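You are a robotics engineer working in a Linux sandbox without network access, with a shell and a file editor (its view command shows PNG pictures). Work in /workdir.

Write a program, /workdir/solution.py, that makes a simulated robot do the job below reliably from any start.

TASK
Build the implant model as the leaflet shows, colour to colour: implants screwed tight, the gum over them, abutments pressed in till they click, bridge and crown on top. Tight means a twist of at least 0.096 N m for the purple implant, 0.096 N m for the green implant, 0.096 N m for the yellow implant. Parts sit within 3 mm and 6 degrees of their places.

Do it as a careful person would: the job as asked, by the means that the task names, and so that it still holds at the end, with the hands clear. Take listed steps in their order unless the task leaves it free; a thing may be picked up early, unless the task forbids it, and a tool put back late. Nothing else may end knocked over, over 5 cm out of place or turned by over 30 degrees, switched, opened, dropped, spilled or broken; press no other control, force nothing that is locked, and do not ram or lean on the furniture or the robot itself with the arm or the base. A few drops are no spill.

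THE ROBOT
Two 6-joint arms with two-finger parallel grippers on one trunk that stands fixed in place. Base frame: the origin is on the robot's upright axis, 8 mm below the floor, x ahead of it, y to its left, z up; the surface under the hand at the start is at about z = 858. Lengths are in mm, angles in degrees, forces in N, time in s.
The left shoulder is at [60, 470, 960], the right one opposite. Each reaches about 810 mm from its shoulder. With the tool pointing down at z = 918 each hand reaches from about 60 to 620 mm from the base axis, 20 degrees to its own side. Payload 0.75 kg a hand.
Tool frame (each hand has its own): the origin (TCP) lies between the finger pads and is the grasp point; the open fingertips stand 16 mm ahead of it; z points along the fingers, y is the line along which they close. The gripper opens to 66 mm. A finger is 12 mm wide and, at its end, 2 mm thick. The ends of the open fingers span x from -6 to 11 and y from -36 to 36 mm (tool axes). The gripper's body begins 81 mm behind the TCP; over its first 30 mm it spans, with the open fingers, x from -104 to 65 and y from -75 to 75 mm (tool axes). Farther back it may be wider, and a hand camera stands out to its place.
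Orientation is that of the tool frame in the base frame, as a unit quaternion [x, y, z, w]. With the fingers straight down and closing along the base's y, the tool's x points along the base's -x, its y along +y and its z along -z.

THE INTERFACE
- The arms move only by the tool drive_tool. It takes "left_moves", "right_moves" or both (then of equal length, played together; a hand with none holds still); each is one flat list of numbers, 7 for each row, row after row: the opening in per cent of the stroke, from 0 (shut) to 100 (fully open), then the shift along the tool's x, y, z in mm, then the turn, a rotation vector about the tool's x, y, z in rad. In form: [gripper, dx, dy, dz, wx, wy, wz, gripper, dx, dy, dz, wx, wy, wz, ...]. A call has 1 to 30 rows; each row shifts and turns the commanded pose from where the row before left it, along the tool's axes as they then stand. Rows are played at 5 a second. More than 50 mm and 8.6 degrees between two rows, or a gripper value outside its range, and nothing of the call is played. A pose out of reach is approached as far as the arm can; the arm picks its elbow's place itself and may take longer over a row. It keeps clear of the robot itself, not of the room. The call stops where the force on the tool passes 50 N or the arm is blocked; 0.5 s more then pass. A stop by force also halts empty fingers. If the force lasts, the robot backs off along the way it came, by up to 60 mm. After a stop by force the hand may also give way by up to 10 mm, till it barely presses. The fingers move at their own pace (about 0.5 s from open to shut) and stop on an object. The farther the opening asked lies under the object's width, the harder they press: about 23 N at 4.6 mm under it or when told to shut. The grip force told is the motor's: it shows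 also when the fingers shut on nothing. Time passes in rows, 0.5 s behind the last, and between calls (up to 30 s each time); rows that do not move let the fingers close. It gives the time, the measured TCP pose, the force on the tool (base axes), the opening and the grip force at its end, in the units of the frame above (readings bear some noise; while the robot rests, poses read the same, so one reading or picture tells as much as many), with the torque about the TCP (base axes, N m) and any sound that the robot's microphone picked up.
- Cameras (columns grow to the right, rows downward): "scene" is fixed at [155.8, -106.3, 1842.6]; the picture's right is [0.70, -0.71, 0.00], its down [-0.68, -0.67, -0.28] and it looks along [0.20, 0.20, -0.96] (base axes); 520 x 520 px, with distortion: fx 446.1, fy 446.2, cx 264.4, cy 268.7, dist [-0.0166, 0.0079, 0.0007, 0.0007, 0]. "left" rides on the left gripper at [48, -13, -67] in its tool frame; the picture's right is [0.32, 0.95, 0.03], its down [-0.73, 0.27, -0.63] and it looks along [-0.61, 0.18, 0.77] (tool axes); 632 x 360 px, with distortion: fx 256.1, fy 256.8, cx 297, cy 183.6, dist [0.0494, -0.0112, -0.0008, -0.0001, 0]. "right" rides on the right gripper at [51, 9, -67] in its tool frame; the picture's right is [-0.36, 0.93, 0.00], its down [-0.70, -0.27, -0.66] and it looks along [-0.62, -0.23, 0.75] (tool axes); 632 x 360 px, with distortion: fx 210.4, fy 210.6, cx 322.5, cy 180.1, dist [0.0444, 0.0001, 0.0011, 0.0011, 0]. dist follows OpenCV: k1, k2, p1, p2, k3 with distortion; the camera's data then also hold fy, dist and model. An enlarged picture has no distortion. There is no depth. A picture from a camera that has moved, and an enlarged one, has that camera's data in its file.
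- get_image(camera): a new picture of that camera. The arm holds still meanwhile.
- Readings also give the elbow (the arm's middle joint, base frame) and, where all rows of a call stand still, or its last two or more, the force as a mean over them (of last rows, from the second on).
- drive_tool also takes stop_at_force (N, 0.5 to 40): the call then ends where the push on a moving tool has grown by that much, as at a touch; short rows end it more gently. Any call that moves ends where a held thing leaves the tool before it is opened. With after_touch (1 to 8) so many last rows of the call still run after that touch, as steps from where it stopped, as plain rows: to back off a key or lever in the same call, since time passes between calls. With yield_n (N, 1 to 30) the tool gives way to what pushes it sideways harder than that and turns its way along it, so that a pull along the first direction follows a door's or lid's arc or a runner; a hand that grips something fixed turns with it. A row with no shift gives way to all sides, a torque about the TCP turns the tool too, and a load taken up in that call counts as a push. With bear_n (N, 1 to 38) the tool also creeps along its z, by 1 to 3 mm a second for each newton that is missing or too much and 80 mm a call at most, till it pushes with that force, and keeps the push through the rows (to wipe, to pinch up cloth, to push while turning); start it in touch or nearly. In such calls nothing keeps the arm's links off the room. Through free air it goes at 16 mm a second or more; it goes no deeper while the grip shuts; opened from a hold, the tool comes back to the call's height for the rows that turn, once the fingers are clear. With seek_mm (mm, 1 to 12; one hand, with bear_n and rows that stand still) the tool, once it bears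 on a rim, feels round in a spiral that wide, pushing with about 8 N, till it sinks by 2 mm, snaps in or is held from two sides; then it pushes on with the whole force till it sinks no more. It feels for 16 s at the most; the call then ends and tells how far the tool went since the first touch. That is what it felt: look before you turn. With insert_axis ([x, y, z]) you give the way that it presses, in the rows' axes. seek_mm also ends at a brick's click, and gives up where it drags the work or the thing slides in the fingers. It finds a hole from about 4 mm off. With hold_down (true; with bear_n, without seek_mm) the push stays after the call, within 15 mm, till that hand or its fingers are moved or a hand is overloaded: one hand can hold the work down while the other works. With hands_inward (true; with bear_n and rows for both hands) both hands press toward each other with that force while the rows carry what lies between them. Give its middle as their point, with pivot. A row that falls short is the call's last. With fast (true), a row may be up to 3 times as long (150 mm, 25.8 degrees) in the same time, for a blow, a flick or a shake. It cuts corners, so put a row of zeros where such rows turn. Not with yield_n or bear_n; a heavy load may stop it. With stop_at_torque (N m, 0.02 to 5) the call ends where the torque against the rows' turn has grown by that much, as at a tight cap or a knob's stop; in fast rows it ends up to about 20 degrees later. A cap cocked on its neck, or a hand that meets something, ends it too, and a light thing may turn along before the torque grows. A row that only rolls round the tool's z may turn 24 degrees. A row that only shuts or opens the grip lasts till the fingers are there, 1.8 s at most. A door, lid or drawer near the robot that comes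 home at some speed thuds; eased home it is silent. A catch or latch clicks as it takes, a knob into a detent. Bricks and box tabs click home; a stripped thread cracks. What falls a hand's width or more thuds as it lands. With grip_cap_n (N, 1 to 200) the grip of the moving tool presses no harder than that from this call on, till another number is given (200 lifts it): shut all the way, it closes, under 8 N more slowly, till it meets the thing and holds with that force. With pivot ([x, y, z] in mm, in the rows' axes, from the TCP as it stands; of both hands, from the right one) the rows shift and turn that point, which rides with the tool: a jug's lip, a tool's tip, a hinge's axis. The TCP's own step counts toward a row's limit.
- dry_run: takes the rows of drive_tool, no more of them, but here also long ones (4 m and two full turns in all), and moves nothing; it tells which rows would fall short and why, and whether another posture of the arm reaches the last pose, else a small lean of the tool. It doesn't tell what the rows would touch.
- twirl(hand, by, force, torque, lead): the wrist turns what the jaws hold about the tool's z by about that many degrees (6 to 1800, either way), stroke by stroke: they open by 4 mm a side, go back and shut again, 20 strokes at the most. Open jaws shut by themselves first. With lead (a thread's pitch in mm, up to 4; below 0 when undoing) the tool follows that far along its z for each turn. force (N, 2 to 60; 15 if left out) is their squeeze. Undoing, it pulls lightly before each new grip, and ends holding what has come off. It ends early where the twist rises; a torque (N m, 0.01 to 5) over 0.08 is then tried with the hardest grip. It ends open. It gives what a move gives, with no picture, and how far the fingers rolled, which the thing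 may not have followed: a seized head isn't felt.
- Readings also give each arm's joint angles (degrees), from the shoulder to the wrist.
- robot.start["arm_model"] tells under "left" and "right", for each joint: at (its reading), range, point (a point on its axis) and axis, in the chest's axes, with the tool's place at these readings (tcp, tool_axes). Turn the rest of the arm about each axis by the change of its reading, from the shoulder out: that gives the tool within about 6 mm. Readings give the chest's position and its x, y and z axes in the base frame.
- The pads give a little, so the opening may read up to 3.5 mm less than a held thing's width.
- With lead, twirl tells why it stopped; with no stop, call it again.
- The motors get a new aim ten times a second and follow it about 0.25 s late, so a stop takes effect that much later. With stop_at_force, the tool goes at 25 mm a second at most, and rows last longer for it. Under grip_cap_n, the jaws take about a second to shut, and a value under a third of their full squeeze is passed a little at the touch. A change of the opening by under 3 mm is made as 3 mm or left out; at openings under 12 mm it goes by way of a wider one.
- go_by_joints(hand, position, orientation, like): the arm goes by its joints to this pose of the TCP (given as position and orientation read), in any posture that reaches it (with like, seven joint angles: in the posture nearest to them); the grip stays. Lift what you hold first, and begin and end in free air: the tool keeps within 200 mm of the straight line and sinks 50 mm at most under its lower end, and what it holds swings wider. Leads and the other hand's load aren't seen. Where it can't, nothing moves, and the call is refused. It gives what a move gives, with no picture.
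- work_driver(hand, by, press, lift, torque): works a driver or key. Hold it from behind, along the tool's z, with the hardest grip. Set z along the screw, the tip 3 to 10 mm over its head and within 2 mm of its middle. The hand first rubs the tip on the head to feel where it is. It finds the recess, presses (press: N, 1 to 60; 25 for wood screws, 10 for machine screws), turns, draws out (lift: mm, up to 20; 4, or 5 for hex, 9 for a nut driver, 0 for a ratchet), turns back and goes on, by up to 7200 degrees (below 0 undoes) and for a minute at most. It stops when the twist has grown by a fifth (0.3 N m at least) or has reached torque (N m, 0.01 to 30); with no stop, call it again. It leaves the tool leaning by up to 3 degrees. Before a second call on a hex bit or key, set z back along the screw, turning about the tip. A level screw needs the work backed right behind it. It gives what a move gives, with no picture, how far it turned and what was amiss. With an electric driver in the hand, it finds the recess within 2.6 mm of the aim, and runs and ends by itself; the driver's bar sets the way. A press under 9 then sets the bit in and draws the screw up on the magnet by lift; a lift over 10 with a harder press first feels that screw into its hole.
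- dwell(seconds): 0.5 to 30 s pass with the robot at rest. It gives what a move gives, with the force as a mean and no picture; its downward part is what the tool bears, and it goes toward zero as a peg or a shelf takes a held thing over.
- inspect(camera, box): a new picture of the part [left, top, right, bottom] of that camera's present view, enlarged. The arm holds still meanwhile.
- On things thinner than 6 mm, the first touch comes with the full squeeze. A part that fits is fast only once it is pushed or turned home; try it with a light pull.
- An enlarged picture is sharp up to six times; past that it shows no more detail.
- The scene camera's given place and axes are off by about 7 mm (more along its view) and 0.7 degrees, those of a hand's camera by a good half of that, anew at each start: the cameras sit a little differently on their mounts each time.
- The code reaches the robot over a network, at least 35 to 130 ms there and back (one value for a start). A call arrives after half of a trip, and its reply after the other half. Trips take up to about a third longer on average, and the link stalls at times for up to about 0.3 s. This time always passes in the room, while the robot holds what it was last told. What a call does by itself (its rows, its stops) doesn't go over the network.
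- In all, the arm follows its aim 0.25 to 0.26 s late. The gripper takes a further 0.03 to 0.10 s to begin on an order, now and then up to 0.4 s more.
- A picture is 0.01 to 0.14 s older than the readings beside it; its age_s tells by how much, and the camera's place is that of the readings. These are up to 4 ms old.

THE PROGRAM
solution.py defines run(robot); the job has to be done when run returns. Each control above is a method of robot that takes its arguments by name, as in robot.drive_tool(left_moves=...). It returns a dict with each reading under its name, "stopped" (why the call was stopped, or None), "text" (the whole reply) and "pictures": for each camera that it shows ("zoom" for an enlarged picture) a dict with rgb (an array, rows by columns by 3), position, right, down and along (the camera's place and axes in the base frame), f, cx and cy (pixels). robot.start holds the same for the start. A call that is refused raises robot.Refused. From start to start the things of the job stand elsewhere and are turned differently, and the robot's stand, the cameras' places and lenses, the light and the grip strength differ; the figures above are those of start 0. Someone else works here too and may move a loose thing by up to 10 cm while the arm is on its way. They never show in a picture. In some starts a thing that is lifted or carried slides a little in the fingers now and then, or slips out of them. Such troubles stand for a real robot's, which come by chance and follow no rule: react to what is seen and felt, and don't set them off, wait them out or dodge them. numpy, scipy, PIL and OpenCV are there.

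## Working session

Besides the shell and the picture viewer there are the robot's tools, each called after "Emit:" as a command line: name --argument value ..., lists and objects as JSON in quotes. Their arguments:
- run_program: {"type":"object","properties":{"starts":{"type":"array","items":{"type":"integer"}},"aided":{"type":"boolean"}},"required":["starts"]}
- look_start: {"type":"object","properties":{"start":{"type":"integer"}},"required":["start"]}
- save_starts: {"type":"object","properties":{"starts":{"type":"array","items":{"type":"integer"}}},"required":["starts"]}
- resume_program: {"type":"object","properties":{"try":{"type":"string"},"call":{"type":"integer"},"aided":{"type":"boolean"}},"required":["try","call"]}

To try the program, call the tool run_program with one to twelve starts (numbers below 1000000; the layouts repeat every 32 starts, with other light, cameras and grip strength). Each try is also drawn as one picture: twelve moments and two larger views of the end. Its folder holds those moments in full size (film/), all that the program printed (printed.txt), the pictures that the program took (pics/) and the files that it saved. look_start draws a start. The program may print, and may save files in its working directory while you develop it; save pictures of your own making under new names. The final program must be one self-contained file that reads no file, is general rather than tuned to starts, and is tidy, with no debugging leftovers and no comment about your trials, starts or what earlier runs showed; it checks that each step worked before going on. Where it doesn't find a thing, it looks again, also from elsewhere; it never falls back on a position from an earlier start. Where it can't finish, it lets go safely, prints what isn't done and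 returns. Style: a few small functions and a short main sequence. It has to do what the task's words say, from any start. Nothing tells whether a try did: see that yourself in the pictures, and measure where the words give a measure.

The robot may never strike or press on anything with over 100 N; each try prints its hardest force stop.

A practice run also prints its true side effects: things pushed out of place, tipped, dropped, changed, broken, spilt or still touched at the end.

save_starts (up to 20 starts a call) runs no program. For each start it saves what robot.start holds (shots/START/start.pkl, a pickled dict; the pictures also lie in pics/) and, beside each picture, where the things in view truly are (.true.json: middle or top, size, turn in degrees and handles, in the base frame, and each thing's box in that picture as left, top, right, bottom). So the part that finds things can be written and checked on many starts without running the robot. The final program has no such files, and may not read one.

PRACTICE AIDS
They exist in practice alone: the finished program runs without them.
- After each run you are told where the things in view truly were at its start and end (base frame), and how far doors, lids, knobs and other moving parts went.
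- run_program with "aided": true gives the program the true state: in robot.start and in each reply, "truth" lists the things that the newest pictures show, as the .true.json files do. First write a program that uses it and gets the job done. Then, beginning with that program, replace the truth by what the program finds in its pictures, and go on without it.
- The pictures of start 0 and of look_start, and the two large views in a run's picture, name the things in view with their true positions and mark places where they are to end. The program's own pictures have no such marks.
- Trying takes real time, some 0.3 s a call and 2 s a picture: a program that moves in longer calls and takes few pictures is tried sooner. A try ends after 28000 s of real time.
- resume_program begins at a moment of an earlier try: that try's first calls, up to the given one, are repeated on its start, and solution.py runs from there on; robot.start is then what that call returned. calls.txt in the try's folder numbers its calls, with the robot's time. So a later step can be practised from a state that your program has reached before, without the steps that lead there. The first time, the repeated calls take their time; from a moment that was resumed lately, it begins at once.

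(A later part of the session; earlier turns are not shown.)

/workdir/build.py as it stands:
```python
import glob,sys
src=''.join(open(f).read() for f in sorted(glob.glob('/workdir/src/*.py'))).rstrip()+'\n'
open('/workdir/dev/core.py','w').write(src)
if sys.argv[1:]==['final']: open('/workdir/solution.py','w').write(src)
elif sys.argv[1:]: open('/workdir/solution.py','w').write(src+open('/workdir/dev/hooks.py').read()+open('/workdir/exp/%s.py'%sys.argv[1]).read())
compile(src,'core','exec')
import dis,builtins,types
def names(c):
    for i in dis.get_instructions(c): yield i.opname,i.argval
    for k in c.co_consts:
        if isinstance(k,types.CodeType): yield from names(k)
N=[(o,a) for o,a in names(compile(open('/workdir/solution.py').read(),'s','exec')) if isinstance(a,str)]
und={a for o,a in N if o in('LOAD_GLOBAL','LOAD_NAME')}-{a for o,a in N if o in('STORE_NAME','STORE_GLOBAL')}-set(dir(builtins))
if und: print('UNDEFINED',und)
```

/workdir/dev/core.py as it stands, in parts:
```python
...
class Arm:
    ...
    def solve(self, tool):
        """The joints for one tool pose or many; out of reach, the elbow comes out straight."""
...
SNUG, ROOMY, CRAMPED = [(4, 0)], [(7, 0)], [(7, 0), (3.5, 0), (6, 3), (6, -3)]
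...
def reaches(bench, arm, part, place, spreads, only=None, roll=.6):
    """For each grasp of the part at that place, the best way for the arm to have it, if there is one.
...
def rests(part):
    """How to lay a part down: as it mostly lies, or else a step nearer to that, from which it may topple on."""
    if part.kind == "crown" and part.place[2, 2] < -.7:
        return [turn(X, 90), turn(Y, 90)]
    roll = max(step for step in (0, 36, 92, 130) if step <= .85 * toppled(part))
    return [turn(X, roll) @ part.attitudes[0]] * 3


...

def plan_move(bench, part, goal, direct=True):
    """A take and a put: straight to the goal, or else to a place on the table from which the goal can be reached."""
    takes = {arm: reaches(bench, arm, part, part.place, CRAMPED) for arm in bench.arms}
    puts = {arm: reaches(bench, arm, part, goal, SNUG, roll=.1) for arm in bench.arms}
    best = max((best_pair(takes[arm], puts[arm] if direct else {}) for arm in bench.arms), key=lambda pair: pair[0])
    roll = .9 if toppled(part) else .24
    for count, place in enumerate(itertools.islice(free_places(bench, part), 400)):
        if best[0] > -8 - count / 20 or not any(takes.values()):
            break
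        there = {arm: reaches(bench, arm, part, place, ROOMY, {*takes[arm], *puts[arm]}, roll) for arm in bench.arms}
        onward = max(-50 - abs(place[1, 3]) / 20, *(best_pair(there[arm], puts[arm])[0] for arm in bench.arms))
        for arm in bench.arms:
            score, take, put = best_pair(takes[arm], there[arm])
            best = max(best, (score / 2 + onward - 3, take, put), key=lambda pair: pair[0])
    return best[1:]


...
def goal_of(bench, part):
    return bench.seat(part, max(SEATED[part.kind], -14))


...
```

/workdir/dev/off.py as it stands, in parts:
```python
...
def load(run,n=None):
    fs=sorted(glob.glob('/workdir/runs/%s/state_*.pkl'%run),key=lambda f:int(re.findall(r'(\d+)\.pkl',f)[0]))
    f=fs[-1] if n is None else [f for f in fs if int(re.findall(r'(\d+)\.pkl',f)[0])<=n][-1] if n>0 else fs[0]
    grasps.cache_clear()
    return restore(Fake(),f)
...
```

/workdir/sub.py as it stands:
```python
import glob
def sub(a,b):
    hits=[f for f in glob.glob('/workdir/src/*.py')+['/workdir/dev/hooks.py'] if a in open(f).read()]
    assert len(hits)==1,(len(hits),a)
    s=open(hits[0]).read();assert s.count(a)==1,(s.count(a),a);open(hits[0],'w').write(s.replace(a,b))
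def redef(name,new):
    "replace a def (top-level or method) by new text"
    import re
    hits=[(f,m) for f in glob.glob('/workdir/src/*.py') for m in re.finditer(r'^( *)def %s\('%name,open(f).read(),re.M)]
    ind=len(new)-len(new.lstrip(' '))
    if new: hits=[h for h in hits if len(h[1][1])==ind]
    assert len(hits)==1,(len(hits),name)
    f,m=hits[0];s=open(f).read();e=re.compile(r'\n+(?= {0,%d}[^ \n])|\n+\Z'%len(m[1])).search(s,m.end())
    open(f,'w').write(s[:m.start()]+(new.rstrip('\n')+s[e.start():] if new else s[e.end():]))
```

```bash
cd /workdir && cat src/30_vision.py; cat dev/hooks.py; cat exp/all.py; cat s.sh o.sh
```

```text
# ---------------------------------------------------------------- pictures

LOOKS_LIKE = {("ivory", "bone"): 1, ("yellow", "wood"): .6}


class View:
    """An undistorted picture with the pose of its camera."""

    def __init__(self, picture, camera, white):
        self.camera, self.eye = camera, camera[:3, 3]
        self.f, self.centre = picture["f"], np.array([picture["cx"], picture["cy"]])
        self.rgb = picture["rgb"].astype(np.float32) / np.float32(white)
        self.size = np.array(self.rgb.shape[1::-1])
        self.maps, self.rests, self.blockers = {}, {}, []

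    def behind(self, blockers):
        """Tells the view which other shapes stand where."""
        self.blockers, self.rests = blockers, {}
        return self

    def local(self, points):
        return (np.asarray(points) - self.eye) @ self.camera[:3, :3]

    def project(self, points):
        p = self.local(points)
        return self.centre + self.f * p[..., :2] / np.maximum(p[..., 2:], 5)

    def ray(self, pixel):
        return self.camera[:3, :3] @ np.r_[(pixel - self.centre) / self.f, 1]

    def on_level(self, pixel, z):
        ray = self.ray(pixel)
        return self.eye + ray * (z - self.eye[2]) / min(ray[2], -1e-3)

    def holds(self, pixels, margin=0):
        return np.all((pixels >= margin) & (pixels < self.size - 1 - margin), axis=-1)

    def map(self, colour):
        if colour not in self.maps:
            self.maps[colour] = colour_map(self.rgb, colour)
        return self.maps[colour]

    def paint(self, canvas, points, value, scale=1.0, shift=0):
        if self.local(points)[:, 2].min() > 12:
            pixels = np.clip(self.project(points) * scale + shift, -4e3, 4e3)
            cv2.fillConvexPoly(canvas, cv2.convexHull(np.int32(pixels.round())), value)

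    def unexplained(self, colour):
        """The colour map without what the other known things account for."""
        if colour not in self.rests:
            known = np.zeros(self.size[::-1], np.float32)
            pieces = [(1 if p.colour in (colour, "paper") else LOOKS_LIKE.get((colour, p.colour), 0), p, place)
                      for shape, place in self.blockers for p in shape.pieces if p.sign > 0]
            for likeness, piece, place in sorted(pieces, key=lambda p: p[0]):
                if likeness:
                    self.paint(known, apply(place, piece.corners), likeness)
            self.rests[colour] = self.map(colour) * (self.map(colour) > cv2.dilate(known, np.ones((5, 5))))
        return self.rests[colour]


class Camera:
    """The scene camera, or the one that rides on an arm."""

    def __init__(self, robot, name, arm=None):
        self.robot, self.name, self.arm = robot, name, arm
        self.whole = picture = robot.start["pictures"][name]
        axes = Rotation.from_matrix(np.transpose([picture[k] for k in ("right", "down", "along")])).as_matrix()
        self.mount = inv(self.carrier()) @ pose(axes, picture["position"])
        self.whites = []

    def carrier(self):
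        return self.arm.tool if self.arm else np.eye(4)

    def look(self, points=None, margin=0.0, balance=False):
        """An enlarged picture of these points; with `balance`, it also serves to learn the colour cast."""
        whole = View(self.whole, self.carrier() @ self.mount, 1)
        middle, half = whole.size / 2, whole.size / 2
        if points is not None:
            pixels = np.clip(whole.project(points), 0, whole.size)
            extra = 2 * margin * whole.f / max(whole.local(points)[:, 2].mean(), 40)
            half = half * np.clip(max((np.ptp(pixels, axis=0) + extra) / whole.size), 1 / 6, 1)
            middle = np.clip((pixels.min(0) + pixels.max(0)) / 2, half, whole.size - half)
        box = [int(round(v)) for v in (*(middle - half), *(middle + half))]
        picture = self.robot.inspect(camera=self.name, box=box)["pictures"]["zoom"]
        if balance or not self.whites:
            self.whites.append(colour_cast(picture["rgb"]))
        return View(picture, whole.camera, np.median(self.whites, axis=0))


def colour_cast(rgb):
    """The hue of the bright, nearly grey pixels, which are mostly the table."""
    rgb = rgb[::3, ::3].reshape(-1, 3) + 1.0
    grey = (rgb.min(1) > .45 * np.percentile(rgb[:, 1], 90)) & (np.ptp(rgb, axis=1) < .2 * rgb.max(1))
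    rgb = np.vstack([rgb[grey & (rgb.max(1) < 250)], np.ones(3)])
    return np.median(rgb / rgb.mean(1, keepdims=True), axis=0)


def colour_map(rgb, colour):
    """How much each pixel is of that colour, from 0 to 1."""
    r, g, b = cv2.split(cv2.GaussianBlur(rgb, (0, 0), 1.2 if colour in ("ivory", "paper") else .8))
    warm, red = (np.minimum(r, g) - b) / (g + 15), (r - g) / (r + 15)
    light = np.maximum(np.maximum(r, g), b) / np.percentile(g[::4, ::4], 85)

    def band(v, a, b, c=8, d=9):
        return np.clip(np.minimum((v - a) / (b - a), (d - v) / (d - c)), 0, 1)

    if colour == "green":
        return band((g - np.maximum(r, b)) / (g + 15), .03, .4)
    if colour == "purple":
        return band((b - g) / (b + 15), .1, .55)
    if colour == "yellow":
        return band(warm - .6 * np.maximum(red - .22, 0) + 2 * np.clip(.1 - red, 0, .1) * (g > 200), .25, .7)
    if colour in ("pink", "lit pink"):
        out = band((r - np.maximum(g, b)) / (r + 15) - np.maximum(warm, 0), .04, .24)
        if colour == "lit pink" and out.max() > .5:
            out *= np.minimum(g / np.percentile(g[out > .5], 75), 1.2) ** 2
    elif colour == "dark":
        out = band(-light, -.7, -.3) * band(-abs(warm) - abs(red), -.6, -.35)
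    elif colour == "wood":
        out = band(warm, .08, .22, .52, .66) * band(red, .1, .19)
    elif colour == "bone":
        out = band(warm, .04, .16, .4, .55) * band(red, -.1, -.02, .15, .22)
    elif colour == "ivory":
        glare = .1 * band(light, 1.08, 1.14) * (g > 235)
        out = band(np.maximum(warm + red / 2, glare), .015, .1, .2, .27) * band(red, -.12, -.06, .11, .2)
        out *= band(light, .22, .4)
    else:
        out = band(warm + red / 2, .005, .055, .2, .27) * band(light, .25, .5)
    return cv2.morphologyEx(out, cv2.MORPH_OPEN, np.ones((3, 3), np.uint8))


def sample(image, pixels):
    pixels = pixels.astype(np.float32)
    return cv2.remap(image, pixels[..., 0], pixels[..., 1], cv2.INTER_LINEAR, borderMode=cv2.BORDER_REPLICATE)


def outline(shape, place, view):
    """Points on the visible colour edges of a shape: corner pairs, weights, picture normals and pieces.

    Also how many there would be without the other things."""
    corners = apply(place, shape.corners)
    pixels, depth = view.project(corners), view.local(corners)[:, 2]
    eye = apply(inv(place), view.eye)
    found = [np.zeros((0, 6))]
    for k, piece in enumerate(shape.pieces):
        index = shape.index[k][depth[shape.index[k]] > 12]
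        if piece.colour is None or len(index) < len(piece.corners) or not piece.faces(eye):
            continue
        a = index[cv2.convexHull(pixels[index].astype(np.float32), returnPoints=False)[:, 0]]
        b = np.roll(a, -1)
        side = pixels[b] - pixels[a]
        length = norm(side, axis=1) + 1e-9
        ends = np.cumsum(length)
        along = np.arange(1, ends[-1], np.clip(ends[-1] / 60, 3, 12))
        i = np.searchsorted(ends, along)
        normal = piece.sign * side[i, ::-1] * [1, -1] / length[i, None]
        found.append(np.c_[a[i], b[i], 1 - (ends[i] - along) / length[i], normal, np.full(len(i), k)])
    found = np.vstack(found)
    found = found[view.holds(view.project(apply(place, shape.between(found))), 4)]
    points, owner = shape.between(found), found[:, 5].astype(int)
    hidden = np.zeros(len(found), bool)
    colours = np.array([p.colour if p.solid else "" for p in shape.pieces])[owner]
    for k, piece in enumerate(shape.pieces):
        hidden |= piece.crossed(eye, points, np.where(colours == piece.colour, 1e3, -1.0)) & (owner != k)
    whole = np.sum(~hidden)
    for other, at in view.blockers:
        into = inv(at) @ place
        start, ends = apply(into, eye), apply(into, points)
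        sight = unit(apply(into, shape.middle) - start)
        if norm(np.cross(other.middle - start, sight)) < other.radius + shape.radius:
            for piece in other.pieces:
                hidden |= piece.crossed(start, ends, np.where(colours == piece.colour, 1e3, -1.0))
    return found[~hidden], whole


def find_edges(shape, place, view, reach):
    """For each outline point: where the picture has that edge, within `reach` pixels, and how clear it is."""
    found = outline(shape, place, view)[0]
    pixels, normal = view.project(apply(place, shape.between(found))), found[:, 3:5]
    if not len(found):
        return found, pixels, np.zeros(0)
    steps = np.arange(-int(reach) - 3, int(reach) + 4)
    lines = pixels[:, None] + steps[:, None] * normal[:, None]
    colours = np.array([p.colour for p in shape.pieces])[found[:, 5].astype(int)]
    profile = np.zeros(lines.shape[:2])
    for colour in set(colours):
        profile[colours == colour] = sample(view.map(colour), lines[colours == colour])
    drop = sum(profile[:, 3 - k:len(steps) - 3 - k] - profile[:, 3 + k:len(steps) - 3 + k] for k in (1, 2, 3)) / 3
    best = np.argmax(drop * (1 - .4 * (steps[3:-3] / reach) ** 2), axis=1)
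    clear = np.clip((drop[np.arange(len(best)), best] - .08) / .15, 0, 1)
    pixels = pixels + steps[3:-3][best, None] * normal
    fine = np.arange(-3, 3.1, .5)
    rgb = sample(view.rgb, pixels[:, None] + fine[:, None] * normal[:, None])
    contrast = rgb[:, -2:].mean(1) - rgb[:, :2].mean(1)
    slope = np.maximum(np.einsum("ijk,ik->ij", np.diff(rgb, axis=1), contrast), 0) ** 2 + 1e-6
    return found, pixels + (slope @ (fine[1:] - .25) / slope.sum(1))[:, None] * normal, clear


def fit(shape, start, view, slack, reach, axes=np.eye(3)):
    """Moves a shape until its outline lies on the edges in the view, which are sought within `reach` mm.

    slack: how far (mm, degrees) its middle is expected to be off on each of the axes. Returns its pose and
    the share of the outline that was matched."""
    middle, loose = pose(position=shape.middle), np.kron(np.eye(2), axes) / slack
    place, stiff = start, loose @ loose.T
    for stage in (1, 1, .5, .25, .12, 0):
        zoom = view.f / max(norm(apply(place, shape.middle) - view.eye), 30)
        pixels = np.clip(stage * reach * zoom, 3, 60)
        found, seen, clear = find_edges(shape, place, view, pixels)
        points, normal = shape.between(found), found[:, 3:5]
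        for _ in range(3):
            world = apply(place, points)
            p = view.local(world)
            miss = np.sum(normal * (seen - view.project(world)), axis=1)
            slope = np.c_[normal, -np.sum(normal * p[:, :2], axis=1) / p[:, 2]] * view.f / p[:, 2:]
            slope = slope @ view.camera[:3, :3].T
            slope = np.c_[slope, np.radians(np.cross(world - apply(place, shape.middle), slope))]
            weight = clear / (4 + .2 * zoom ** 2) / (1 + (2.5 * miss / pixels) ** 2) ** 2
            step = np.linalg.solve(stiff + slope.T @ (slope * weight[:, None]),
                                   stiff @ gap(place @ middle, start @ middle) + slope.T @ (miss * weight))
            place = moved(place @ middle, step) @ inv(middle)
    leeway, enough = {"ivory": (.5, 25), "bone": (.15, 90)}.get(shape.pieces[0].colour, (.15, 25))
    matched = clear / (1 + (miss / (1 + leeway * zoom)) ** 4)
    return place, matched.sum() / max(len(matched), enough)


def overlay(shape, place, view, reach):
    """Slides a shape across the view, by up to `reach` mm, to where its colours match best; and how well."""
    middle = apply(place, shape.middle)
    depth = max(view.local(middle)[2], 30)
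    step = max(view.f / depth * shape.radius / 30, 1)
    margin = int(reach * view.f / depth / step) + 1
    size = np.maximum(view.size / step, 2).astype(int)
    pieces = [p for p in shape.pieces if p.colour and p.sign > 0]
    match = 0
    for colour in {p.colour for p in pieces}:
        mask = np.zeros(size[::-1] + 2 * margin, np.float32)
        for piece in pieces:
            if piece.colour == colour:
                view.paint(mask, apply(place, piece.corners), 1, size / view.size, margin)
        mask -= cv2.GaussianBlur(mask, (0, 0), 5)
        seen = cv2.resize(view.unexplained(colour), size, interpolation=cv2.INTER_AREA)
        match = match + cv2.matchTemplate(mask, seen, cv2.TM_CCORR) / (abs(mask).sum() / 2 + 1)
    _, best, _, corner = cv2.minMaxLoc(match)
    slide = (margin - np.array(corner)) * view.size / size
    return shifted(place, view.on_level(view.project(middle) + slide, middle[2]) - middle), best


def blobs(view, colour, level, areas):
    """Middle and heading, on a level, of each patch of that colour with an area (mm^2) in the range."""
    count, labels, stats, centres = cv2.connectedComponentsWithStats(np.uint8(view.unexplained(colour) > .5))
    for k in range(1, count):
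        middle = view.on_level(centres[k], level)
        if areas[0] < stats[k, 4] * (view.local(middle)[2] / view.f) ** 2 < areas[1] and stats[k, 4] > 9:
            way = np.linalg.eigh(np.cov(np.nonzero(labels == k)[::-1]))[1][:, 1]
            yield middle, heading(view.on_level(centres[k] + way, level) - middle)



# ======== DEV HOOKS
import sys,time,pickle,os,traceback
np.set_printoptions(precision=1,suppress=True,linewidth=200)
class Spy:
    def __init__(s,robot):
        s.robot=robot;s.n=0;s.start=robot.start;s.Refused=robot.Refused;s.T={};s.clock=0;s.see(robot.start);s.t0=time.time();s.pic=0;s.log=open('moves.txt','w',buffering=1)
    def see(s,r):
        s.T.update({t['name']:t for t in r.get('truth') or []});s.clock=r.get('clock',s.clock)
    def __getattr__(s,name):
        def f(**k):
            s.n+=1;r=getattr(s.robot,name)(**k);s.see(r);s.pic+=name in('inspect','get_image')
            extra=[l for l in r['text'].split('\n') if l and not l.startswith(('clock','left_','right_','chest','left joints','right joints','stops so far'))] if name not in('inspect','get_image') else []
            h=k.get('hand') or ('left' if 'left_moves' in k else 'right' if 'right_moves' in k else None)
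            if h: print(s.n,sys._getframe(2).f_code.co_name,sys._getframe(3).f_code.co_name,h[0],r[h+'_position'],np.delete(r[h+'_joint angles'],2),r[h+'_gripper_width'],'F',r[h+'_contact_force'],r[h+'_moment'],file=s.log)
            if extra or r['stopped']: print('   <%d %s>'%(s.n,name),r['stopped'] or '','' if r['stopped'] else ' | '.join(extra)[:200])
            return r
        return f
SPY=None
def short(v):
    if isinstance(v,(Thing,Arm,Camera)): return v.name
    if isinstance(v,np.ndarray) and v.shape==(4,4): return '%s t%.1f/%.0f h%.1f'%(v[:3,3],angle(v[:3,2],Z),heading(v[:3,2]),heading(v[:3,0]))
    if isinstance(v,float): return '%.2f'%v
    if isinstance(v,(Bench,View)): return ''
    if isinstance(v,(tuple,list)): return '('+' '.join(short(x) for x in v[:9]).strip()+')'
    return str(v)[:90]
DEPTH=[0]
def trace(*names,enter=False):
    for name in names:
        owner,_,n=name.rpartition('.')
        if not owner and n not in globals(): continue
        f=getattr(globals()[owner],n) if owner else globals()[n]
        def g(*a,f=f,n=n,**k):
            head=lambda:'%s[%d %.0fs] %s%s'%(' '*DEPTH[0],SPY.n,SPY.clock,n,short(a))
            if enter: print(head())
            DEPTH[0]+=1
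            try: r=f(*a,**k)
            except Exception as e: print(' '*DEPTH[0],n,'RAISED',repr(e)[:200]);raise
            finally: DEPTH[0]-=1
            if not enter: print(head(),'->',short(r))
            elif r is not None: print(' '*DEPTH[0],n,'->',short(r))
            return r
        setattr(globals()[owner],n,g) if owner else globals().update({n:g})
def drawn(v,items):
    im=np.ascontiguousarray(np.uint8(np.clip(v.rgb[:,:,::-1],0,255)))
    for sh,T in items:
        for u in v.project(apply(T,sh.between(outline(sh,T,v)[0]))): cv2.circle(im,(int(u[0]*16),int(u[1]*16)),16,(0,0,255),-1,cv2.LINE_AA,4)
    return im
_fit=Thing.fit;BEST={}
def fit_hook(self,start,view,*a):
    r=_fit(self,start,view,*a);key='fits/%04d_%s.jpg'%(SPY.n,self.name.replace(' ','_'))
    if r[1]>=BEST.get(key,0):
        BEST[key]=r[1];im=drawn(view,[(self.shapes[-1],r[0])]);cv2.putText(im,'%.2f'%r[1],(4,im.shape[0]-8),0,.8,(0,0,255),2);cv2.imwrite(key,im)
    return r
Thing.fit=fit_hook
TRUE={'jaw':'jawbone model','gum':'gum mask','bridge':'dental bridge','crown':'single crown','tall stand':'implant stand','low stand':'abutment stand','leaflet':'implant model leaflet'}
def compare(b,names=None):
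    j=SPY.T.get('jawbone model');o=b.jaw.middle()-j['centre'] if j else np.zeros(3)
    for n,t in b.things.items():
        if names and n not in names: continue
        r=SPY.T.get(TRUE.get(n,n))
        print('  =',n,None if t.place is None else short(t.place),*(['| err',None if t.place is None else t.middle()-o-r['centre'],'true',r['centre'],r['tilt'],r['yaw']] if r else []))
def snapshot(b):
    st=dict(table=b.table,things={n:{k:v for k,v in vars(t).items() if k not in('shape','shapes','models','attitudes','odd')} for n,t in b.things.items()},
      cams=[(c.mount,c.whites,c.whole) for c in [a.camera for a in b.arms]+[b.scene]],
      arms=[dict({k:getattr(a,k) for k in('offsets','slack','opening','grasp','aim','clicks')},held=a.held and a.held.name) for a in b.arms],
      reply={k:v for a in b.arms for k,v in a.reply.items() if k.startswith(a.name)},n=SPY.n,T=SPY.T,extra={},homes={t.name:p for t,p in b.homes.items()},top=b.top.corners)
    pickle.dump(st,open('state_%d.pkl'%SPY.n,'wb'));print('SNAPSHOT',SPY.n)
def restore(robot,path):
    st=pickle.load(open(path,'rb'));robot.start={**st['reply'],'pictures':dict(zip(('left','right','scene'),[c[2] for c in st['cams']]))};robot.n=st['n'];robot.T={**st['T'],**robot.T}
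    robot.start['clock']=0;b=Bench(robot);b.table=st['table'];b.top=Piece(st['top']);b.homes={b.things[n]:p for n,p in st.get('homes',{}).items()}
    for n,d in st['things'].items(): vars(b.things[n]).update(d);b.things[n].resize(d['scale'])
    if b.things['gum'].level is not None: b.fix(b.things['gum'],0)
    for c,d in zip([a.camera for a in b.arms]+[b.scene],st['cams']): c.mount,c.whites=d[:2]
    for a,d in zip(b.arms,st['arms']): vars(a).update(d);a.held=b.things.get(d['held']);a.note(robot.start)
    return b
def begin(robot):
    global SPY
    sys.stdout=open('out.txt','w',buffering=1);os.makedirs('fits',exist_ok=True);SPY=Spy(robot);return SPY
def st(arm,tag=''): print('   ',tag,SPY.n,'tool',short(arm.tool),'lag',np.round(arm.aim+arm.offsets-arm.joints,1),'w',arm.width,'F',arm.reply[arm.name+'_contact_force'],arm.reply[arm.name+'_moment'],arm.held and short(inv(B.seat(arm.held,0))@arm.held.place) or '')
def tr(b,*names):
    b.scene.look(b.jaw.corners(),20)
    print('    T',*[(n,r['centre'],r['tilt'],r['yaw']) for n in ('jaw',)+names for r in [SPY.T[TRUE.get(n,n)]]])
def after(name,f):
    owner,_,n=name.rpartition('.');o=getattr(globals()[owner],n) if owner else globals()[n]
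    def g(*a,**k):
        r=o(*a,**k);f(*a);return r
    setattr(globals()[owner],n,g) if owner else globals().update({n:g})

def wrap(d): return (d+180)%360-180

def quiet(name,good=True):
    def f(*a,o=globals()[name],**k):
        r=o(*a,**k)
        if bool(r)!=good: print('%s[%d %.0fs] %s%s ->'%(' '*DEPTH[0],SPY.n,SPY.clock,name,short(a)),r)
        return r
    globals()[name]=f
for n in ('glimpse','travel','check_hold','descend','take_up','visit','within_reach'): quiet(n)
trace('longest_stroke','sweep','press','sits','plan_aside','press_on');after('sits',lambda b,a,p:print('   sits',short(inv(b.seat(p,0))@p.place)));quiet('search')
_short=short
def short(v):
    if isinstance(v,Reach): return '<%.1f %s %s t%.0f o%.0f w%.0f>'%(v.score,v.arm.name,v.tool[:3,3].round(),180-angle(v.tool[:3,2],Z),v.opening,v.width)
    return _short(v)
_pm=plan_move
def plan_move(b,p,g,**k):
    t=time.time();r=_pm(b,p,g,**k)
    if sys._getframe(1).f_code.co_name=='clear_way' and r[0] and r[0].score>-7.5: return r
    print('  [%d] plan'%SPY.n,short(p.place),short(r),'GOAL' if r[1] and r[1].place is g else 'stage','%.1fs'%(time.time()-t));return r
trace('tighten','insert','set_down','mount',enter=True)
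after('press',lambda b,a,p,m:st(a,'pressed %d'%m))
after('check_hold',lambda b,a:print('   [%d] grasp'%SPY.n,short(a.grasp),a.width))
TW={};_tw=twist
after('twist',lambda a:TW.update({SPY.n:round(100*_tw(a))}))
_stroke=stroke
def stroke(b,a,p,*x):
    r=_stroke(b,a,p,*x)
    if r or max(TW.values(),default=0)>15: print('   tw',*list(TW.values())[-14:],'->',r,'level %.1f'%p.level,'z %.0f'%(apply(inv(p.place),apply(a.tool,[3.3,0,10.5]))[2]/p.scale),'w',a.width,'jaw',b.jaw.place[:2,3],'%.1f'%heading(b.jaw.place[:,0]))
    TW.clear();return r
after('refresh',lambda b,p:(compare(b,[p.name]),snapshot(b)))
after('prepare',lambda b:(print('scale',b.jaw.scale),compare(b)))
_refit=refit
def refit(t,start,v,slack,axes=np.eye(3)):
    r=_refit(t,start,v,slack,axes);who=sys._getframe(1).f_code.co_name
    if who!='glimpse' and r[1]<.7: print('   [%d] low score'%SPY.n,who,round(r[1],2))
    if t.colour=='ivory' or r[1]<.8:
        pickle.dump(dict(name=t.name,scale=t.scale,who=who,rgb=np.float16(v.rgb),camera=v.camera,f=v.f,centre=v.centre,start=start,slack=slack,axes=axes,result=r,
          blockers=[([(p.corners,p.colour,p.sign) for p in s.pieces],pl) for s,pl in v.blockers]),open('fits/%04d_%s.pkl'%(SPY.n,t.kind),'wb'))
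    return r
_ch=check_hold
def check_hold(b,a):
    p=a.held;g=a.grasp;r=_ch(b,a)
    if p and p.kind!='stand':
        sc=BEST.get('fits/%04d_%s.jpg'%(SPY.n,p.name.replace(' ','_')),0);d=gap(g@pose(position=apply(inv(g),PADS)),a.grasp@pose(position=apply(inv(g),PADS)))
        if sc<.6 or norm(d[:3])>4 or norm(d[3:])>12: print('   [%d] hold'%SPY.n,round(sc,2),d.round())
    return r
_tg=tighten
def tighten(b,p):
    r=_tg(b,p);a=min(b.arms,key=lambda a:norm(a.tool[:3,3]-p.middle()))
    pl,sc=_refit(p,p.place,a.camera.look(p.corners(),10).behind(b.solids(p)),[1,1,2,2,2,4]);print('   tw seen',round(sc,2),short(inv(b.seat(p,0))@pl));return r
def verdict(b):
    overview(b);T=SPY.T;j=T.get('jawbone model')
    if not j: return
    s=j['size'][0]/210;R=turn(Z,j['yaw']);bad=[]
    for n,t in b.things.items():
        if t.kind not in SEATED: continue
        r=T.get(TRUE.get(n,n))
        if not r: bad.append(n+' unseen');continue
        x={"gum": 0, "bridge": 21, "crown": -63}.get(t.kind, HOLE_X.get(t.colour));z=57+dict(implant=-8,gum=7.5,abutment=20,bridge=33.5,crown=33.5)[t.kind]-28.5
        e=(np.array(r['centre'])-j['centre'])@R-s*np.array([x,0,z]);print('  V',n,e,r['tilt'],wrap(r['yaw']-j['yaw']))
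        if norm(e)>2.5 or r['tilt']>3: bad.append(n)
    print('VERDICT',bad or 'OK',unclicked(b));print('VERDICT',len(bad) or 'OK',unclicked(b),file=sys.__stdout__)
_run=run;_Bench=Bench;RESUME=None
def run(robot):
    robot=begin(robot)
    class Bn(_Bench):
        def __new__(c,r):
            global B;globals()['Bench']=_Bench;B=restore(r,RESUME) if RESUME else _Bench(r);return B
    globals()['Bench']=Bn
    if RESUME:
        m=mount
        globals().update(prepare=lambda b:0,mount=lambda b,p:p.level is None and m(b,p))
    try: _run(robot)
    except Exception: print(traceback.format_exc())
    verdict(B);print('real',time.time()-robot.t0)
#!/bin/bash
# short digest of a run: only the unusual lines, repeats folded
for r in "$@"; do echo "== $r"; ./o.sh $r 150 | grep -v -e SNAPSHOT -e ' V ' -e '\] grasp' -e '^ *= ' -e pressed -e 'insert -> True' -e 'tighten(' -e 'tighten -> True' -e 'plan \[' -e 'press(.*True' -e longest -e 'sits(.*True' -e '^ *tw ' -e 'heard: snap$' -e 'stops so far' -e 'lamp scene' -e '^scale' -e 'insert(' -e 'set_down(' -e 'check_hold(' -e 'search(.*\(left\|right\)' -e 'commanded pose is now' | sed -e 's/^\[\([0-9]*\) [0-9]*s\] mount(\(.\)[a-z]* \(.\).*/@\1\2\3/' -e 's/^\[\([0-9]*\) [0-9]*s\] mount(\(.*\))/@\1\2/' -e 's/ [0-9]*s\]/]/' -e 's/ -> False/!/' -e 's/\(yellow\|purple\|green\) \(i\|a\)[a-z]*/\1\2/' -e 's/\(visit\|descend\|take_up\|plan_aside\)(\([a-z]*\).*\(.\)$/\1(\2)\3/'| python -c "
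import sys,re
last=None;out=''
for l in sys.stdin:
    l=l.strip();k=re.sub(r'[-\d.]+','',l)
    if k==last: out+='+';continue
    last=k;out+=('\n' if l[0]=='@' and len(out.split('\n')[-1])>40 else ' ')+l
print('\n'.join(x[:900] for x in out.split('\n')))"; done
#!/bin/bash
cat runs/$1/out.txt | uniq | cut -c1-${2:-230} | sed 's/\.0\b//g; s/  */ /g'
```

```bash
cd /workdir && grep -n "mount(bridge\|insert\|GOAL\|pop\|snap" runs/033_start38/out.txt | cut -c1-250 | tail -20; n=$(grep -n "insert(bridge" runs/033_start38/out.txt | head -1 | sed 's/.*\[\([0-9]*\) .*/\1/'); echo $n; grep -B22 -A3 " press " runs/033_start38/moves.txt | head -40 | cut -c1-150
```

```text
1:[891 1611s] mount(bridge)
38:  [976] plan [449.3 117.1 844.2] t0.3/3 h151.5 (<-8.8 left [407. 140. 862.] t50 o51 w37> <-8.8 left [ 434. -100.  935.] t50 o45 w37>) GOAL 18.7s
39:  [978] plan [448.8 115.8 844.9] t0.3/-13 h151.4 (<-6.7 left [407. 139. 862.] t50 o51 w37> <-8.8 left [ 434. -100.  935.] t50 o45 w37>) GOAL 14.5s
41: [986 1893s] insert(bridge <-8.8 left [ 434. -100.  935.] t50 o45 w37>)
43:   <1008 drive_tool>  heard: pop
46:   <1009 drive_tool>  heard: pop
47:  insert -> True
51:   <1021 drive_tool>  heard: snap
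55:   <1039 drive_tool>  heard: snap
67:  [1057] plan [576.4 145.  849.9] t0.0/-148 h3.8 (<-1.6 left [570. 145. 868.] t40 o51 w37> <-3.9 left [442. -62. 936.] t40 o45 w37>) GOAL 0.3s
68:  [1060] plan [577.5 144.7 845.6] t0.0/-174 h4.6 (<0.4 left [571. 144. 864.] t40 o51 w37> <-3.9 left [442. -62. 936.] t40 o45 w37>) GOAL 0.3s
70: [1067 2032s] insert(crown <-3.9 left [442. -62. 936.] t40 o45 w37>)
74:  insert -> True

1058 follow travel l [571.2, 138.1, 909.9] [  39.9   35.6   74.4  -33.1   42.4 -100.3] 51.0 F [2.1, -3.0, 4.3] [0.11, 0.14, 0.18]
1059 follow travel l [570.4, 135.4, 905.2] [  40.4   36.    75.1  -35.1   41.3 -109.7] 51.0 F [2.6, -2.8, 3.7] [0.15, 0.13, 0.19]
1061 follow travel l [572.0, 134.8, 888.0] [  40.5   37.9   75.1  -37.    40.3 -106.9] 51.0 F [3.0, -1.9, 4.8] [0.12, 0.24, 0.16]
1062 nudge settle l [572.6, 132.7, 884.0] [  40.5   37.9   76.4  -38.5   37.9 -104.9] 51.0 F [10.0, -10.4, -0.4] [0.15, 0.16, 0.17]
1063 nudge settle l [574.0, 133.8, 884.5] [  40.5   37.9   76.6  -39.6   37.6 -104. ] 51.0 F [8.3, -9.1, -1.0] [0.16, 0.17, 0.18]
1064 follow descend l [571.0, 135.4, 862.2] [  40.4   39.9   76.9  -39.5   37.3 -104. ] 51.0 F [-0.5, 0.4, 3.8] [0.25, 0.09, 0.17]
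1065 grip take_up l [571.3, 135.7, 862.0] [  40.4   39.9   76.9  -39.7   37.3 -103.9] 36.0 F [-2.0, 1.1, 5.6] [0.15, 0.0, 0.01]
1066 follow rise l [569.0, 135.5, 903.8] [  40.5   35.9   75.6  -35.2   41.  -109.2] 36.0 F [-2.7, 0.5, -7.4] [-0.18, -0.2, -0.15]
1068 follow travel l [499.5, -12.1, 969.5] [43.3 44.5 44.7 16.3 61.5 56.3] 35.7 F [-17.0, 17.6, -5.5] [-0.12, -0.24, 0.05]
1069 follow travel l [449.8, -68.1, 1000.0] [ 44.3  50.2  33.6  37.4  68.7 122.8] 35.7 F [4.8, -4.5, 5.7] [0.27, 0.09, -0.15]
1071 follow travel l [450.3, -65.3, 1002.7] [ 44.3  48.6  35.8  36.9  67.6 122.3] 35.7 F [10.5, -8.6, -1.5] [-0.17, -0.01, 0.1]
1073 follow insert l [450.1, -66.4, 970.8] [ 45.1  54.3  28.8  32.7  72.4 125.9] 35.7 F [-13.8, 14.2, -2.9] [-0.06, 0.04, 0.04]
1074 nudge settle l [448.9, -67.8, 971.6] [ 45.   54.3  28.9  33.5  72.2 125.5] 35.7 F [-12.2, 11.1, -2.4] [-0.13, -0.18, 0.16]
1075 nudge settle l [450.6, -67.0, 966.1] [ 45.   54.2  29.9  33.   71.5 125.3] 35.7 F [15.4, -14.8, 0.9] [0.0, 0.1, -0.06]
1076 follow nudge l [449.2, -67.0, 964.6] [ 45.   54.3  30.1  33.3  71.5 125.4] 35.7 F [-15.2, 14.3, -5.0] [-0.24, -0.14, 0.16]
1077 nudge settle l [449.5, -67.0, 983.4] [ 45.   52.4  30.7  33.5  71.  124.9] 35.7 F [15.8, -16.7, 0.7] [-0.01, 0.03, 0.03]
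1078 nudge settle l [450.7, -67.5, 975.6] [ 45.   52.7  31.5  33.7  70.2 124.5] 35.7 F [2.1, -1.5, 3.2] [0.16, 0.06, -0.09]
1079 nudge settle l [450.5, -67.6, 969.4] [ 45.   53.4  31.1  33.6  70.5 124.6] 35.7 F [5.4, -4.1, 4.0] [0.2, 0.23, -0.13]
1080 nudge settle l [450.3, -66.8, 978.8] [ 45.   52.4  31.5  33.5  70.4 124.6] 35.7 F [15.3, -15.9, 0.5] [0.03, -0.07, -0.03]
1081 nudge settle l [452.2, -68.1, 971.7] [ 44.9  54.1  29.5  33.3  71.1 125.3] 35.7 F [-19.5, 18.2, -4.4] [-0.15, -0.16, 0.15]
1082 follow nudge l [450.8, -68.2, 971.9] [ 45.   54.7  28.2  33.3  72.3 125.9] 35.7 F [-17.9, 16.7, -4.4] [-0.16, -0.17, 0.1]
1083 follow dip l [450.6, -69.0, 954.4] [ 45.   55.5  29.8  33.7  71.1 125. ] 35.7 F [-4.3, 0.9, 1.9] [0.01, -0.09, 0.06]
1084 push press l [450.5, -69.0, 950.9] [ 45.   55.7  29.9  33.6  71.  125.4] 35.7 F [-6.8, 1.9, 0.8] [-0.29, -0.2, 0.18]
1085 ease insert l [451.0, -68.7, 948.7] [ 45.   55.4  30.9  33.7  70.3 125. ] 35.7 F [19.0, -17.7, 3.0] [0.19, 0.08, -0.08]
1086 grip let_go l [449.9, -68.3, 949.9] [ 45.   55.3  30.8  33.6  70.7 125.2] 44.9 F [-11.6, 11.2, -6.2] [-0.2, -0.09, 0.11]
1087 follow dip l [448.3, -65.8, 991.2] [ 45.   50.8  32.5  33.8  70.3 124.6] 44.9 F [1.8, -3.1, -5.1] [-0.14, -0.21, 0.18]
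```

```bash
cd /workdir && awk '$1>=984 && $1<=1012' runs/033_start38/moves.txt | cut -c1-150; sed -n 38,58p runs/033_start38/out.txt | cut -c1-260
```

```text
984 grip take_up l [397.4, 140.3, 854.4] [  49.9   17.4  123.6 -109.3   13.9  -47.5] 36.4 F [-1.6, 3.1, 2.1] [-0.23, 0.02, -0.23]
985 follow rise l [398.0, 135.1, 893.0] [ 49.9  12.1 122.1 -85.6  12.4 -72. ] 36.4 F [0.0, -0.6, -6.2] [0.12, 0.02, 0.11]
987 follow travel l [489.0, 70.9, 1073.6] [ 48.2  15.2  82.4 -28.4  34.5  12.2] 36.4 F [-9.6, 11.2, -6.0] [-0.14, -0.17, -0.16]
988 follow travel l [445.3, -105.3, 996.0] [ 45.8  54.4  30.6  45.   62.2 120.6] 36.4 F [-18.9, 17.8, -5.3] [-0.1, -0.04, 0.14]
989 follow travel l [446.8, -105.5, 993.1] [ 45.8  54.5  30.9  45.   61.8 120.6] 36.4 F [6.7, -6.5, 2.6] [0.23, 0.19, -0.22]
991 follow travel l [446.6, -107.6, 990.6] [ 45.9  56.5  27.4  44.3  63.4 121.9] 36.4 F [-18.8, 18.4, -5.5] [-0.07, -0.08, 0.14]
993 follow insert l [446.0, -109.6, 962.9] [ 45.9  58.9  27.5  45.1  63.2 121.8] 36.4 F [-12.9, 9.5, -1.0] [-0.07, -0.1, 0.1]
994 nudge settle l [446.4, -109.6, 974.6] [ 45.9  58.9  25.2  44.2  64.3 122.7] 36.4 F [-7.8, 8.0, -6.2] [-0.11, -0.08, 0.14]
995 nudge settle l [446.9, -108.1, 966.5] [ 45.9  58.9  26.5  44.1  63.9 122.4] 36.4 F [12.2, -12.8, 1.4] [0.31, 0.09, -0.2]
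996 nudge settle l [446.0, -110.2, 978.8] [ 45.9  58.9  24.7  44.5  64.6 123. ] 36.4 F [7.8, -9.8, -2.5] [0.22, -0.03, -0.07]
997 nudge settle l [446.4, -109.3, 964.6] [ 45.9  59.9  25.   44.2  64.7 123.1] 36.4 F [-17.4, 17.4, -3.5] [-0.21, -0.1, 0.18]
998 nudge settle l [445.9, -110.5, 979.2] [ 45.9  60.   22.5  44.   65.7 124.2] 36.4 F [2.7, -3.6, -5.0] [-0.04, 0.01, 0.04]
999 follow nudge l [445.2, -109.5, 980.7] [ 46.   60.   21.9  43.5  66.4 124.7] 36.4 F [-13.2, 12.9, -4.5] [-0.18, -0.04, 0.14]
1000 follow nudge l [444.5, -108.5, 965.0] [ 45.9  60.1  24.4  44.1  65.6 124.2] 36.4 F [-8.3, 8.1, 2.1] [-0.25, -0.09, 0.08]
1001 follow nudge l [444.8, -110.1, 974.2] [ 45.9  60.1  22.8  44.   65.9 124.5] 36.4 F [-12.7, 12.8, -4.5] [-0.09, -0.08, 0.14]
1002 follow nudge l [445.4, -108.6, 968.2] [ 45.9  60.1  23.8  43.8  65.7 124.1] 36.4 F [12.9, -11.8, 1.4] [0.21, 0.1, -0.18]
1003 follow nudge l [444.8, -110.0, 978.1] [ 46.   60.1  22.1  43.8  66.3 124.6] 36.4 F [-8.1, 7.8, -2.9] [0.11, -0.09, 0.02]
1004 nudge settle l [444.6, -109.2, 972.6] [ 45.9  60.   23.2  44.   66.  124.1] 36.4 F [9.1, -8.0, -4.7] [0.31, 0.05, -0.13]
1005 follow nudge l [446.7, -109.5, 977.7] [ 45.8  60.   22.7  44.   65.8 124.3] 36.4 F [-4.5, 4.1, -1.4] [0.18, 0.09, -0.19]
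1006 follow nudge l [446.1, -109.6, 964.5] [ 45.8  61.1  22.6  44.1  66.  124.8] 36.4 F [-15.1, 15.7, -2.1] [-0.09, -0.13, 0.2]
1007 follow nudge l [446.2, -109.1, 970.1] [ 45.8  60.9  22.   43.7  66.4 125.2] 36.4 F [15.5, -14.8, -3.1] [0.13, 0.15, -0.12]
1008 follow dip l [444.2, -113.2, 948.8] [ 46.1  63.9  19.9  44.   66.7 126.2] 36.7 F [-11.4, 6.5, 2.4] [-0.33, -0.26, 0.19]
1009 ease insert l [444.7, -114.6, 960.7] [ 46.1  64.7  16.3  43.5  68.1 127.8] 36.4 F [-9.2, 8.6, -1.3] [-0.13, -0.09, 0.09]
1010 grip let_go l [444.0, -114.5, 948.7] [ 46.1  64.8  18.2  44.1  67.2 126.6] 45.6 F [9.9, -10.5, -0.9] [0.25, 0.12, -0.2]
1011 follow dip l [440.1, -108.5, 960.6] [ 46.   60.2  24.7  44.6  66.3 125.8] 45.6 F [20.3, -19.3, 0.7] [0.17, 0.05, -0.14]
  [976] plan [449.3 117.1 844.2] t0.3/3 h151.5 (<-8.8 left [407. 140. 862.] t50 o51 w37> <-8.8 left [ 434. -100.  935.] t50 o45 w37>) GOAL 18.7s
  [978] plan [448.8 115.8 844.9] t0.3/-13 h151.4 (<-6.7 left [407. 139. 862.] t50 o51 w37> <-8.8 left [ 434. -100.  935.] t50 o45 w37>) GOAL 14.5s
   [986] grasp [17.9  0.2 48.2] t131.8/0 h179.6 36.4
 [986 1893s] insert(bridge <-8.8 left [ 434. -100.  935.] t50 o45 w37>)
   [992] grasp [17.5  0.1 48.3] t131.3/0 h179.7 36.4
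   <1008 drive_tool>  heard: pop
  [1008 1930s] press(left bridge 6) -> True
    pressed 6 1008 tool [ 433.4 -106.3  935.9] t132.5/-103 h-97.0 lag [ 0.3 -2.1  3.9 -0.2 -0.6  1.1] w 36.7 F [-11.4, 6.5, 2.4] [-0.33, -0.26, 0.19] [ 3.2 -1.2 14.4] t2.8/60 h-179.6
   <1009 drive_tool>  heard: pop
  insert -> True
   [1012] low score sits 0.56
 [1012 1935s] sits(left bridge) -> False
   sits [ 3.   0.1 20.9] t3.4/141 h-178.0
   <1021 drive_tool>  heard: snap
 [1023 1956s] press_on(bridge 15) -> None
 [1027 1965s] sits(left bridge) -> True
   sits [ 3.  -1.  15.2] t0.7/79 h-179.5
   <1039 drive_tool>  heard: snap
[1041 1990s] press_on(bridge 45 -42) -> None
[1041 1990s] mount(crown)
  = crown [571.3  93.9 845.5] t0.4/-67 h7.8 | err [-3.8  4.3 -7.1] true [582.0, 88.0, 859.0] 0 -178.0
```

```bash
cd /workdir && python - <<'EOF'
import glob,re,numpy as np
rows=[]
for d in sorted(glob.glob('runs/028_*')+glob.glob('runs/030_*')+glob.glob('runs/031_*')):
    try: L=open(d+'/moves.txt').read().split('\n')
    except: continue
    i=0
    while i<len(L):
        if ' follow insert ' in L[i] and i+1<len(L) and ('settle' in L[i+1] or 'nudge' in L[i+1] or 'follow dip' in L[i+1]):
            j=i+1
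            while 'settle' in L[j] or 'nudge' in L[j]: j+=1
            if 'follow dip' in L[j]:
                P=lambda l:(np.array(eval(re.findall(r'\[[^\]]*\]',l)[0])),np.array(re.findall(r'\[[^\]]*\]',l)[1][1:-1].split(),float))
                p0,q0=P(L[j-1]);p1,q1=P(L[j])
                k=j
                while 'ease' not in L[k] and k<len(L)-2: k+=1
                rows.append((q0[2],j-i-1,abs(q1[2]-q0[2]),'let_go' in L[k+1],d[5:]))
            i=j
        i+=1
for lo,hi in((0,28),(28,33),(33,38),(38,45),(45,55),(55,70),(70,170)):
    r=[x for x in rows if lo<=x[0]<hi]
    if r: print(lo,hi,len(r),'tries %.1f'%np.mean([x[1] for x in r]),'dElbow %.2f'%np.mean([x[2] for x in r]),'ok',sum(x[3] for x in r))
print([(x[0],x[4]) for x in rows if x[0]<40])
EOF
```

```text
0 28 4 tries 12.8 dElbow 0.80 ok 3
28 33 4 tries 12.8 dElbow 0.40 ok 2
33 38 3 tries 5.0 dElbow 0.37 ok 3
38 45 8 tries 5.2 dElbow 0.29 ok 8
45 55 29 tries 7.0 dElbow 0.33 ok 19
55 70 72 tries 6.0 dElbow 0.11 ok 41
70 170 83 tries 3.0 dElbow 0.05 ok 73
[(np.float64(38.0), '028_start1'), (np.float64(35.3), '028_start1'), (np.float64(38.1), '028_start1'), (np.float64(36.8), '028_start11'), (np.float64(31.3), '028_start14'), (np.float64(38.4), '028_start14'), (np.float64(35.2), '028_start15'), (np.float64(18.5), '028_start18'), (np.float64(32.6), '028_start5'), (np.float64(31.9), '028_start5'), (np.float64(23.0), '028_start5'), (np.float64(21.6), '028_start5'), (np.float64(32.6), '028_start8'), (np.float64(26.5), '028_start8')]
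```

```bash
cd /workdir && cat dev/off.py | head -30; python - <<'EOF'
from sub import *
sub('''def plan_move(bench, part, goal, direct=True):
    """A take and a put: straight to the goal, or else to a place on the table from which the goal can be reached."""
    takes = {arm: reaches(bench, arm, part, part.place, CRAMPED) for arm in bench.arms}
    puts = {arm: reaches(bench, arm, part, goal, SNUG, roll=.1) for arm in bench.arms}
''','''def insertions(bench, arm, part, goal):
    """The ways to have a part at its goal; a nearly straight arm counts less, as it can't be placed finely."""
    return {k: put._replace(score=put.score - max(43 - arm.solve(put.tool)[2], 0) ** 2 / 12)
            for k, put in reaches(bench, arm, part, goal, SNUG, roll=.1).items()}


def plan_move(bench, part, goal, direct=True):
    """A take and a put: straight to the goal, or else to a place on the table from which the goal can be reached."""
    takes = {arm: reaches(bench, arm, part, part.place, CRAMPED) for arm in bench.arms}
    puts = {arm: insertions(bench, arm, part, goal) for arm in bench.arms}
''')
sub("(0, 36, 92, 130)","(0, 36, 92, 125)")
EOF
python build.py all; cd dev; python -u - <<'EOF'
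from off import *
import glob,re
for d in sorted(glob.glob('../runs/028_*')+glob.glob('../runs/030_*')):
    txt=open(d+'/out.txt').read()
    out=[]
    for name,n in re.findall(r'mount\(([a-z ]*)\)\n(?:.*\n)*?SNAPSHOT (\d+)',txt):
        try: b=load(d.split('/')[-1],int(n))
        except Exception as e: out.append('E');continue
        p=b.things[name];g=goal_of(b,p)
        best=max(((put.score,put.arm.solve(put.tool)[2],put.arm.name[0]) for a in b.arms for put in insertions(b,a,p,g).values()),default=(-99,0,'-'))
        out.append('%.0f/%.0f%s'%best)
    print(d[8:],*out)
EOF
```

```text
"offline: restore a snapshot.  usage: from off import *; b=load('024_start7',79)"
import glob,re
src=open('/workdir/dev/core.py').read()+open('/workdir/dev/hooks.py').read()
exec(src,globals())
Thing.fit=_fit
class Fake: T={}
def load(run,n=None):
    fs=sorted(glob.glob('/workdir/runs/%s/state_*.pkl'%run),key=lambda f:int(re.findall(r'(\d+)\.pkl',f)[0]))
    f=fs[-1] if n is None else [f for f in fs if int(re.findall(r'(\d+)\.pkl',f)[0])<=n][-1] if n>0 else fs[0]
    grasps.cache_clear()
    return restore(Fake(),f)
def topview(b,extra=(),name='/workdir/tmp/top.png',k=1.0):
    im=np.full((int(560*k),int(1200*k),3),255,np.uint8)
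    P=lambda p:np.int32(np.c_[(650-p[:,1])*k,(780-p[:,0])*k])
    C=dict(yellow=(0,200,230),purple=(200,0,160),green=(0,160,0),pink=(150,150,255),wood=(80,140,190),ivory=(190,190,190),dark=(40,40,40),bone=(170,210,220),paper=(230,230,230))
    cv2.polylines(im,[cv2.convexHull(P(b.top.corners))],True,(255,200,200))
    for t in b.things.values():
        if t.place is not None:
            for p in sorted(t.shape.pieces,key=lambda p:p.middle[2]):
                h=cv2.convexHull(P(apply(t.place,p.corners)))
                if p.colour in C: cv2.fillConvexPoly(im,h,C[p.colour])
                cv2.polylines(im,[h],True,(0,0,0))
    for p in P(np.reshape(extra,(-1,3))): cv2.circle(im,tuple(map(int,p)),2,(0,0,255),-1)
    cv2.imwrite(name,im)
028_start1 0/76r -0/85r -0/101r -1/96r -11/102r -1/85r -1/102r -0/94r -0/77r
028_start11 -0/58r -0/62r -0/82r -1/75r -2/61r -2/64r -2/83r -0/75r -1/63r
028_start12 -0/56l -0/56l -0/56r -1/55r -2/55l -2/56l -1/55r -0/54r -0/54l
028_start14 0/68l -0/56l -0/60r -1/62l -2/67l -2/56l -2/54l -0/57l -0/68l
028_start15 -0/62r -0/56r -0/82r -1/69r -2/60r -2/56r -2/84r -0/70r -1/52r
028_start16 -0/57r -0/59r
028_start17
028_start18 0/55r -0/66r -0/81r -1/75r -2/56r -2/68r -2/82r -0/75r -0/57r
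028_start3 0/55l
028_start5 -0/55l -0/56l -0/59r -2/54r -3/53l -2/55l -2/60r -2/52r -4/53r
028_start7 -0/55l -0/60r -0/67r -1/56r -2/57l -2/64r -2/66r -0/55r -1/60l
028_start8 -0/54r -0/65r -0/61r -1/61r -2/55r -2/64r -1/58r -0/60r -2/54l
030_start11 -0/58r -0/63r -0/83r -1/75r -2/56r -2/65r -2/83r -0/74r -1/65r
030_start16 -0/57r -0/61r -0/85r -1/77r -2/58r -2/63r -2/85r -0/76r -0/62r
030_start17 0/60r -0/73r -0/93r -1/85r -2/61r -2/75r -2/93r -0/84r -0/63r
030_start19 -0/55l -0/55r -0/58r -1/57r -2/55l -2/56r -2/57r -0/56r -1/58l
030_start20 -0/60l -0/56r -0/57r -1/59r -2/60l -2/56r -1/56r -0/57r -0/54l
030_start21 -0/60r -0/60r -0/78r -1/67r -2/58r -2/56r -1/79r -0/68r
030_start3 0/56l -0/60l -0/59r -1/59r -2/56l
030_start5 -0/55l -0/61r -0/63r -1/56r -2/62l -2/56r -2/54r -1/54r -1/66l
```

```bash
cd /workdir && python build.py all && rm -rf tmp/src_034 && cp -r src tmp/src_034; df -h . | tail -1; nproc
```

```text
/dev/vda        252G  8.2G   73G  11% /
2
```

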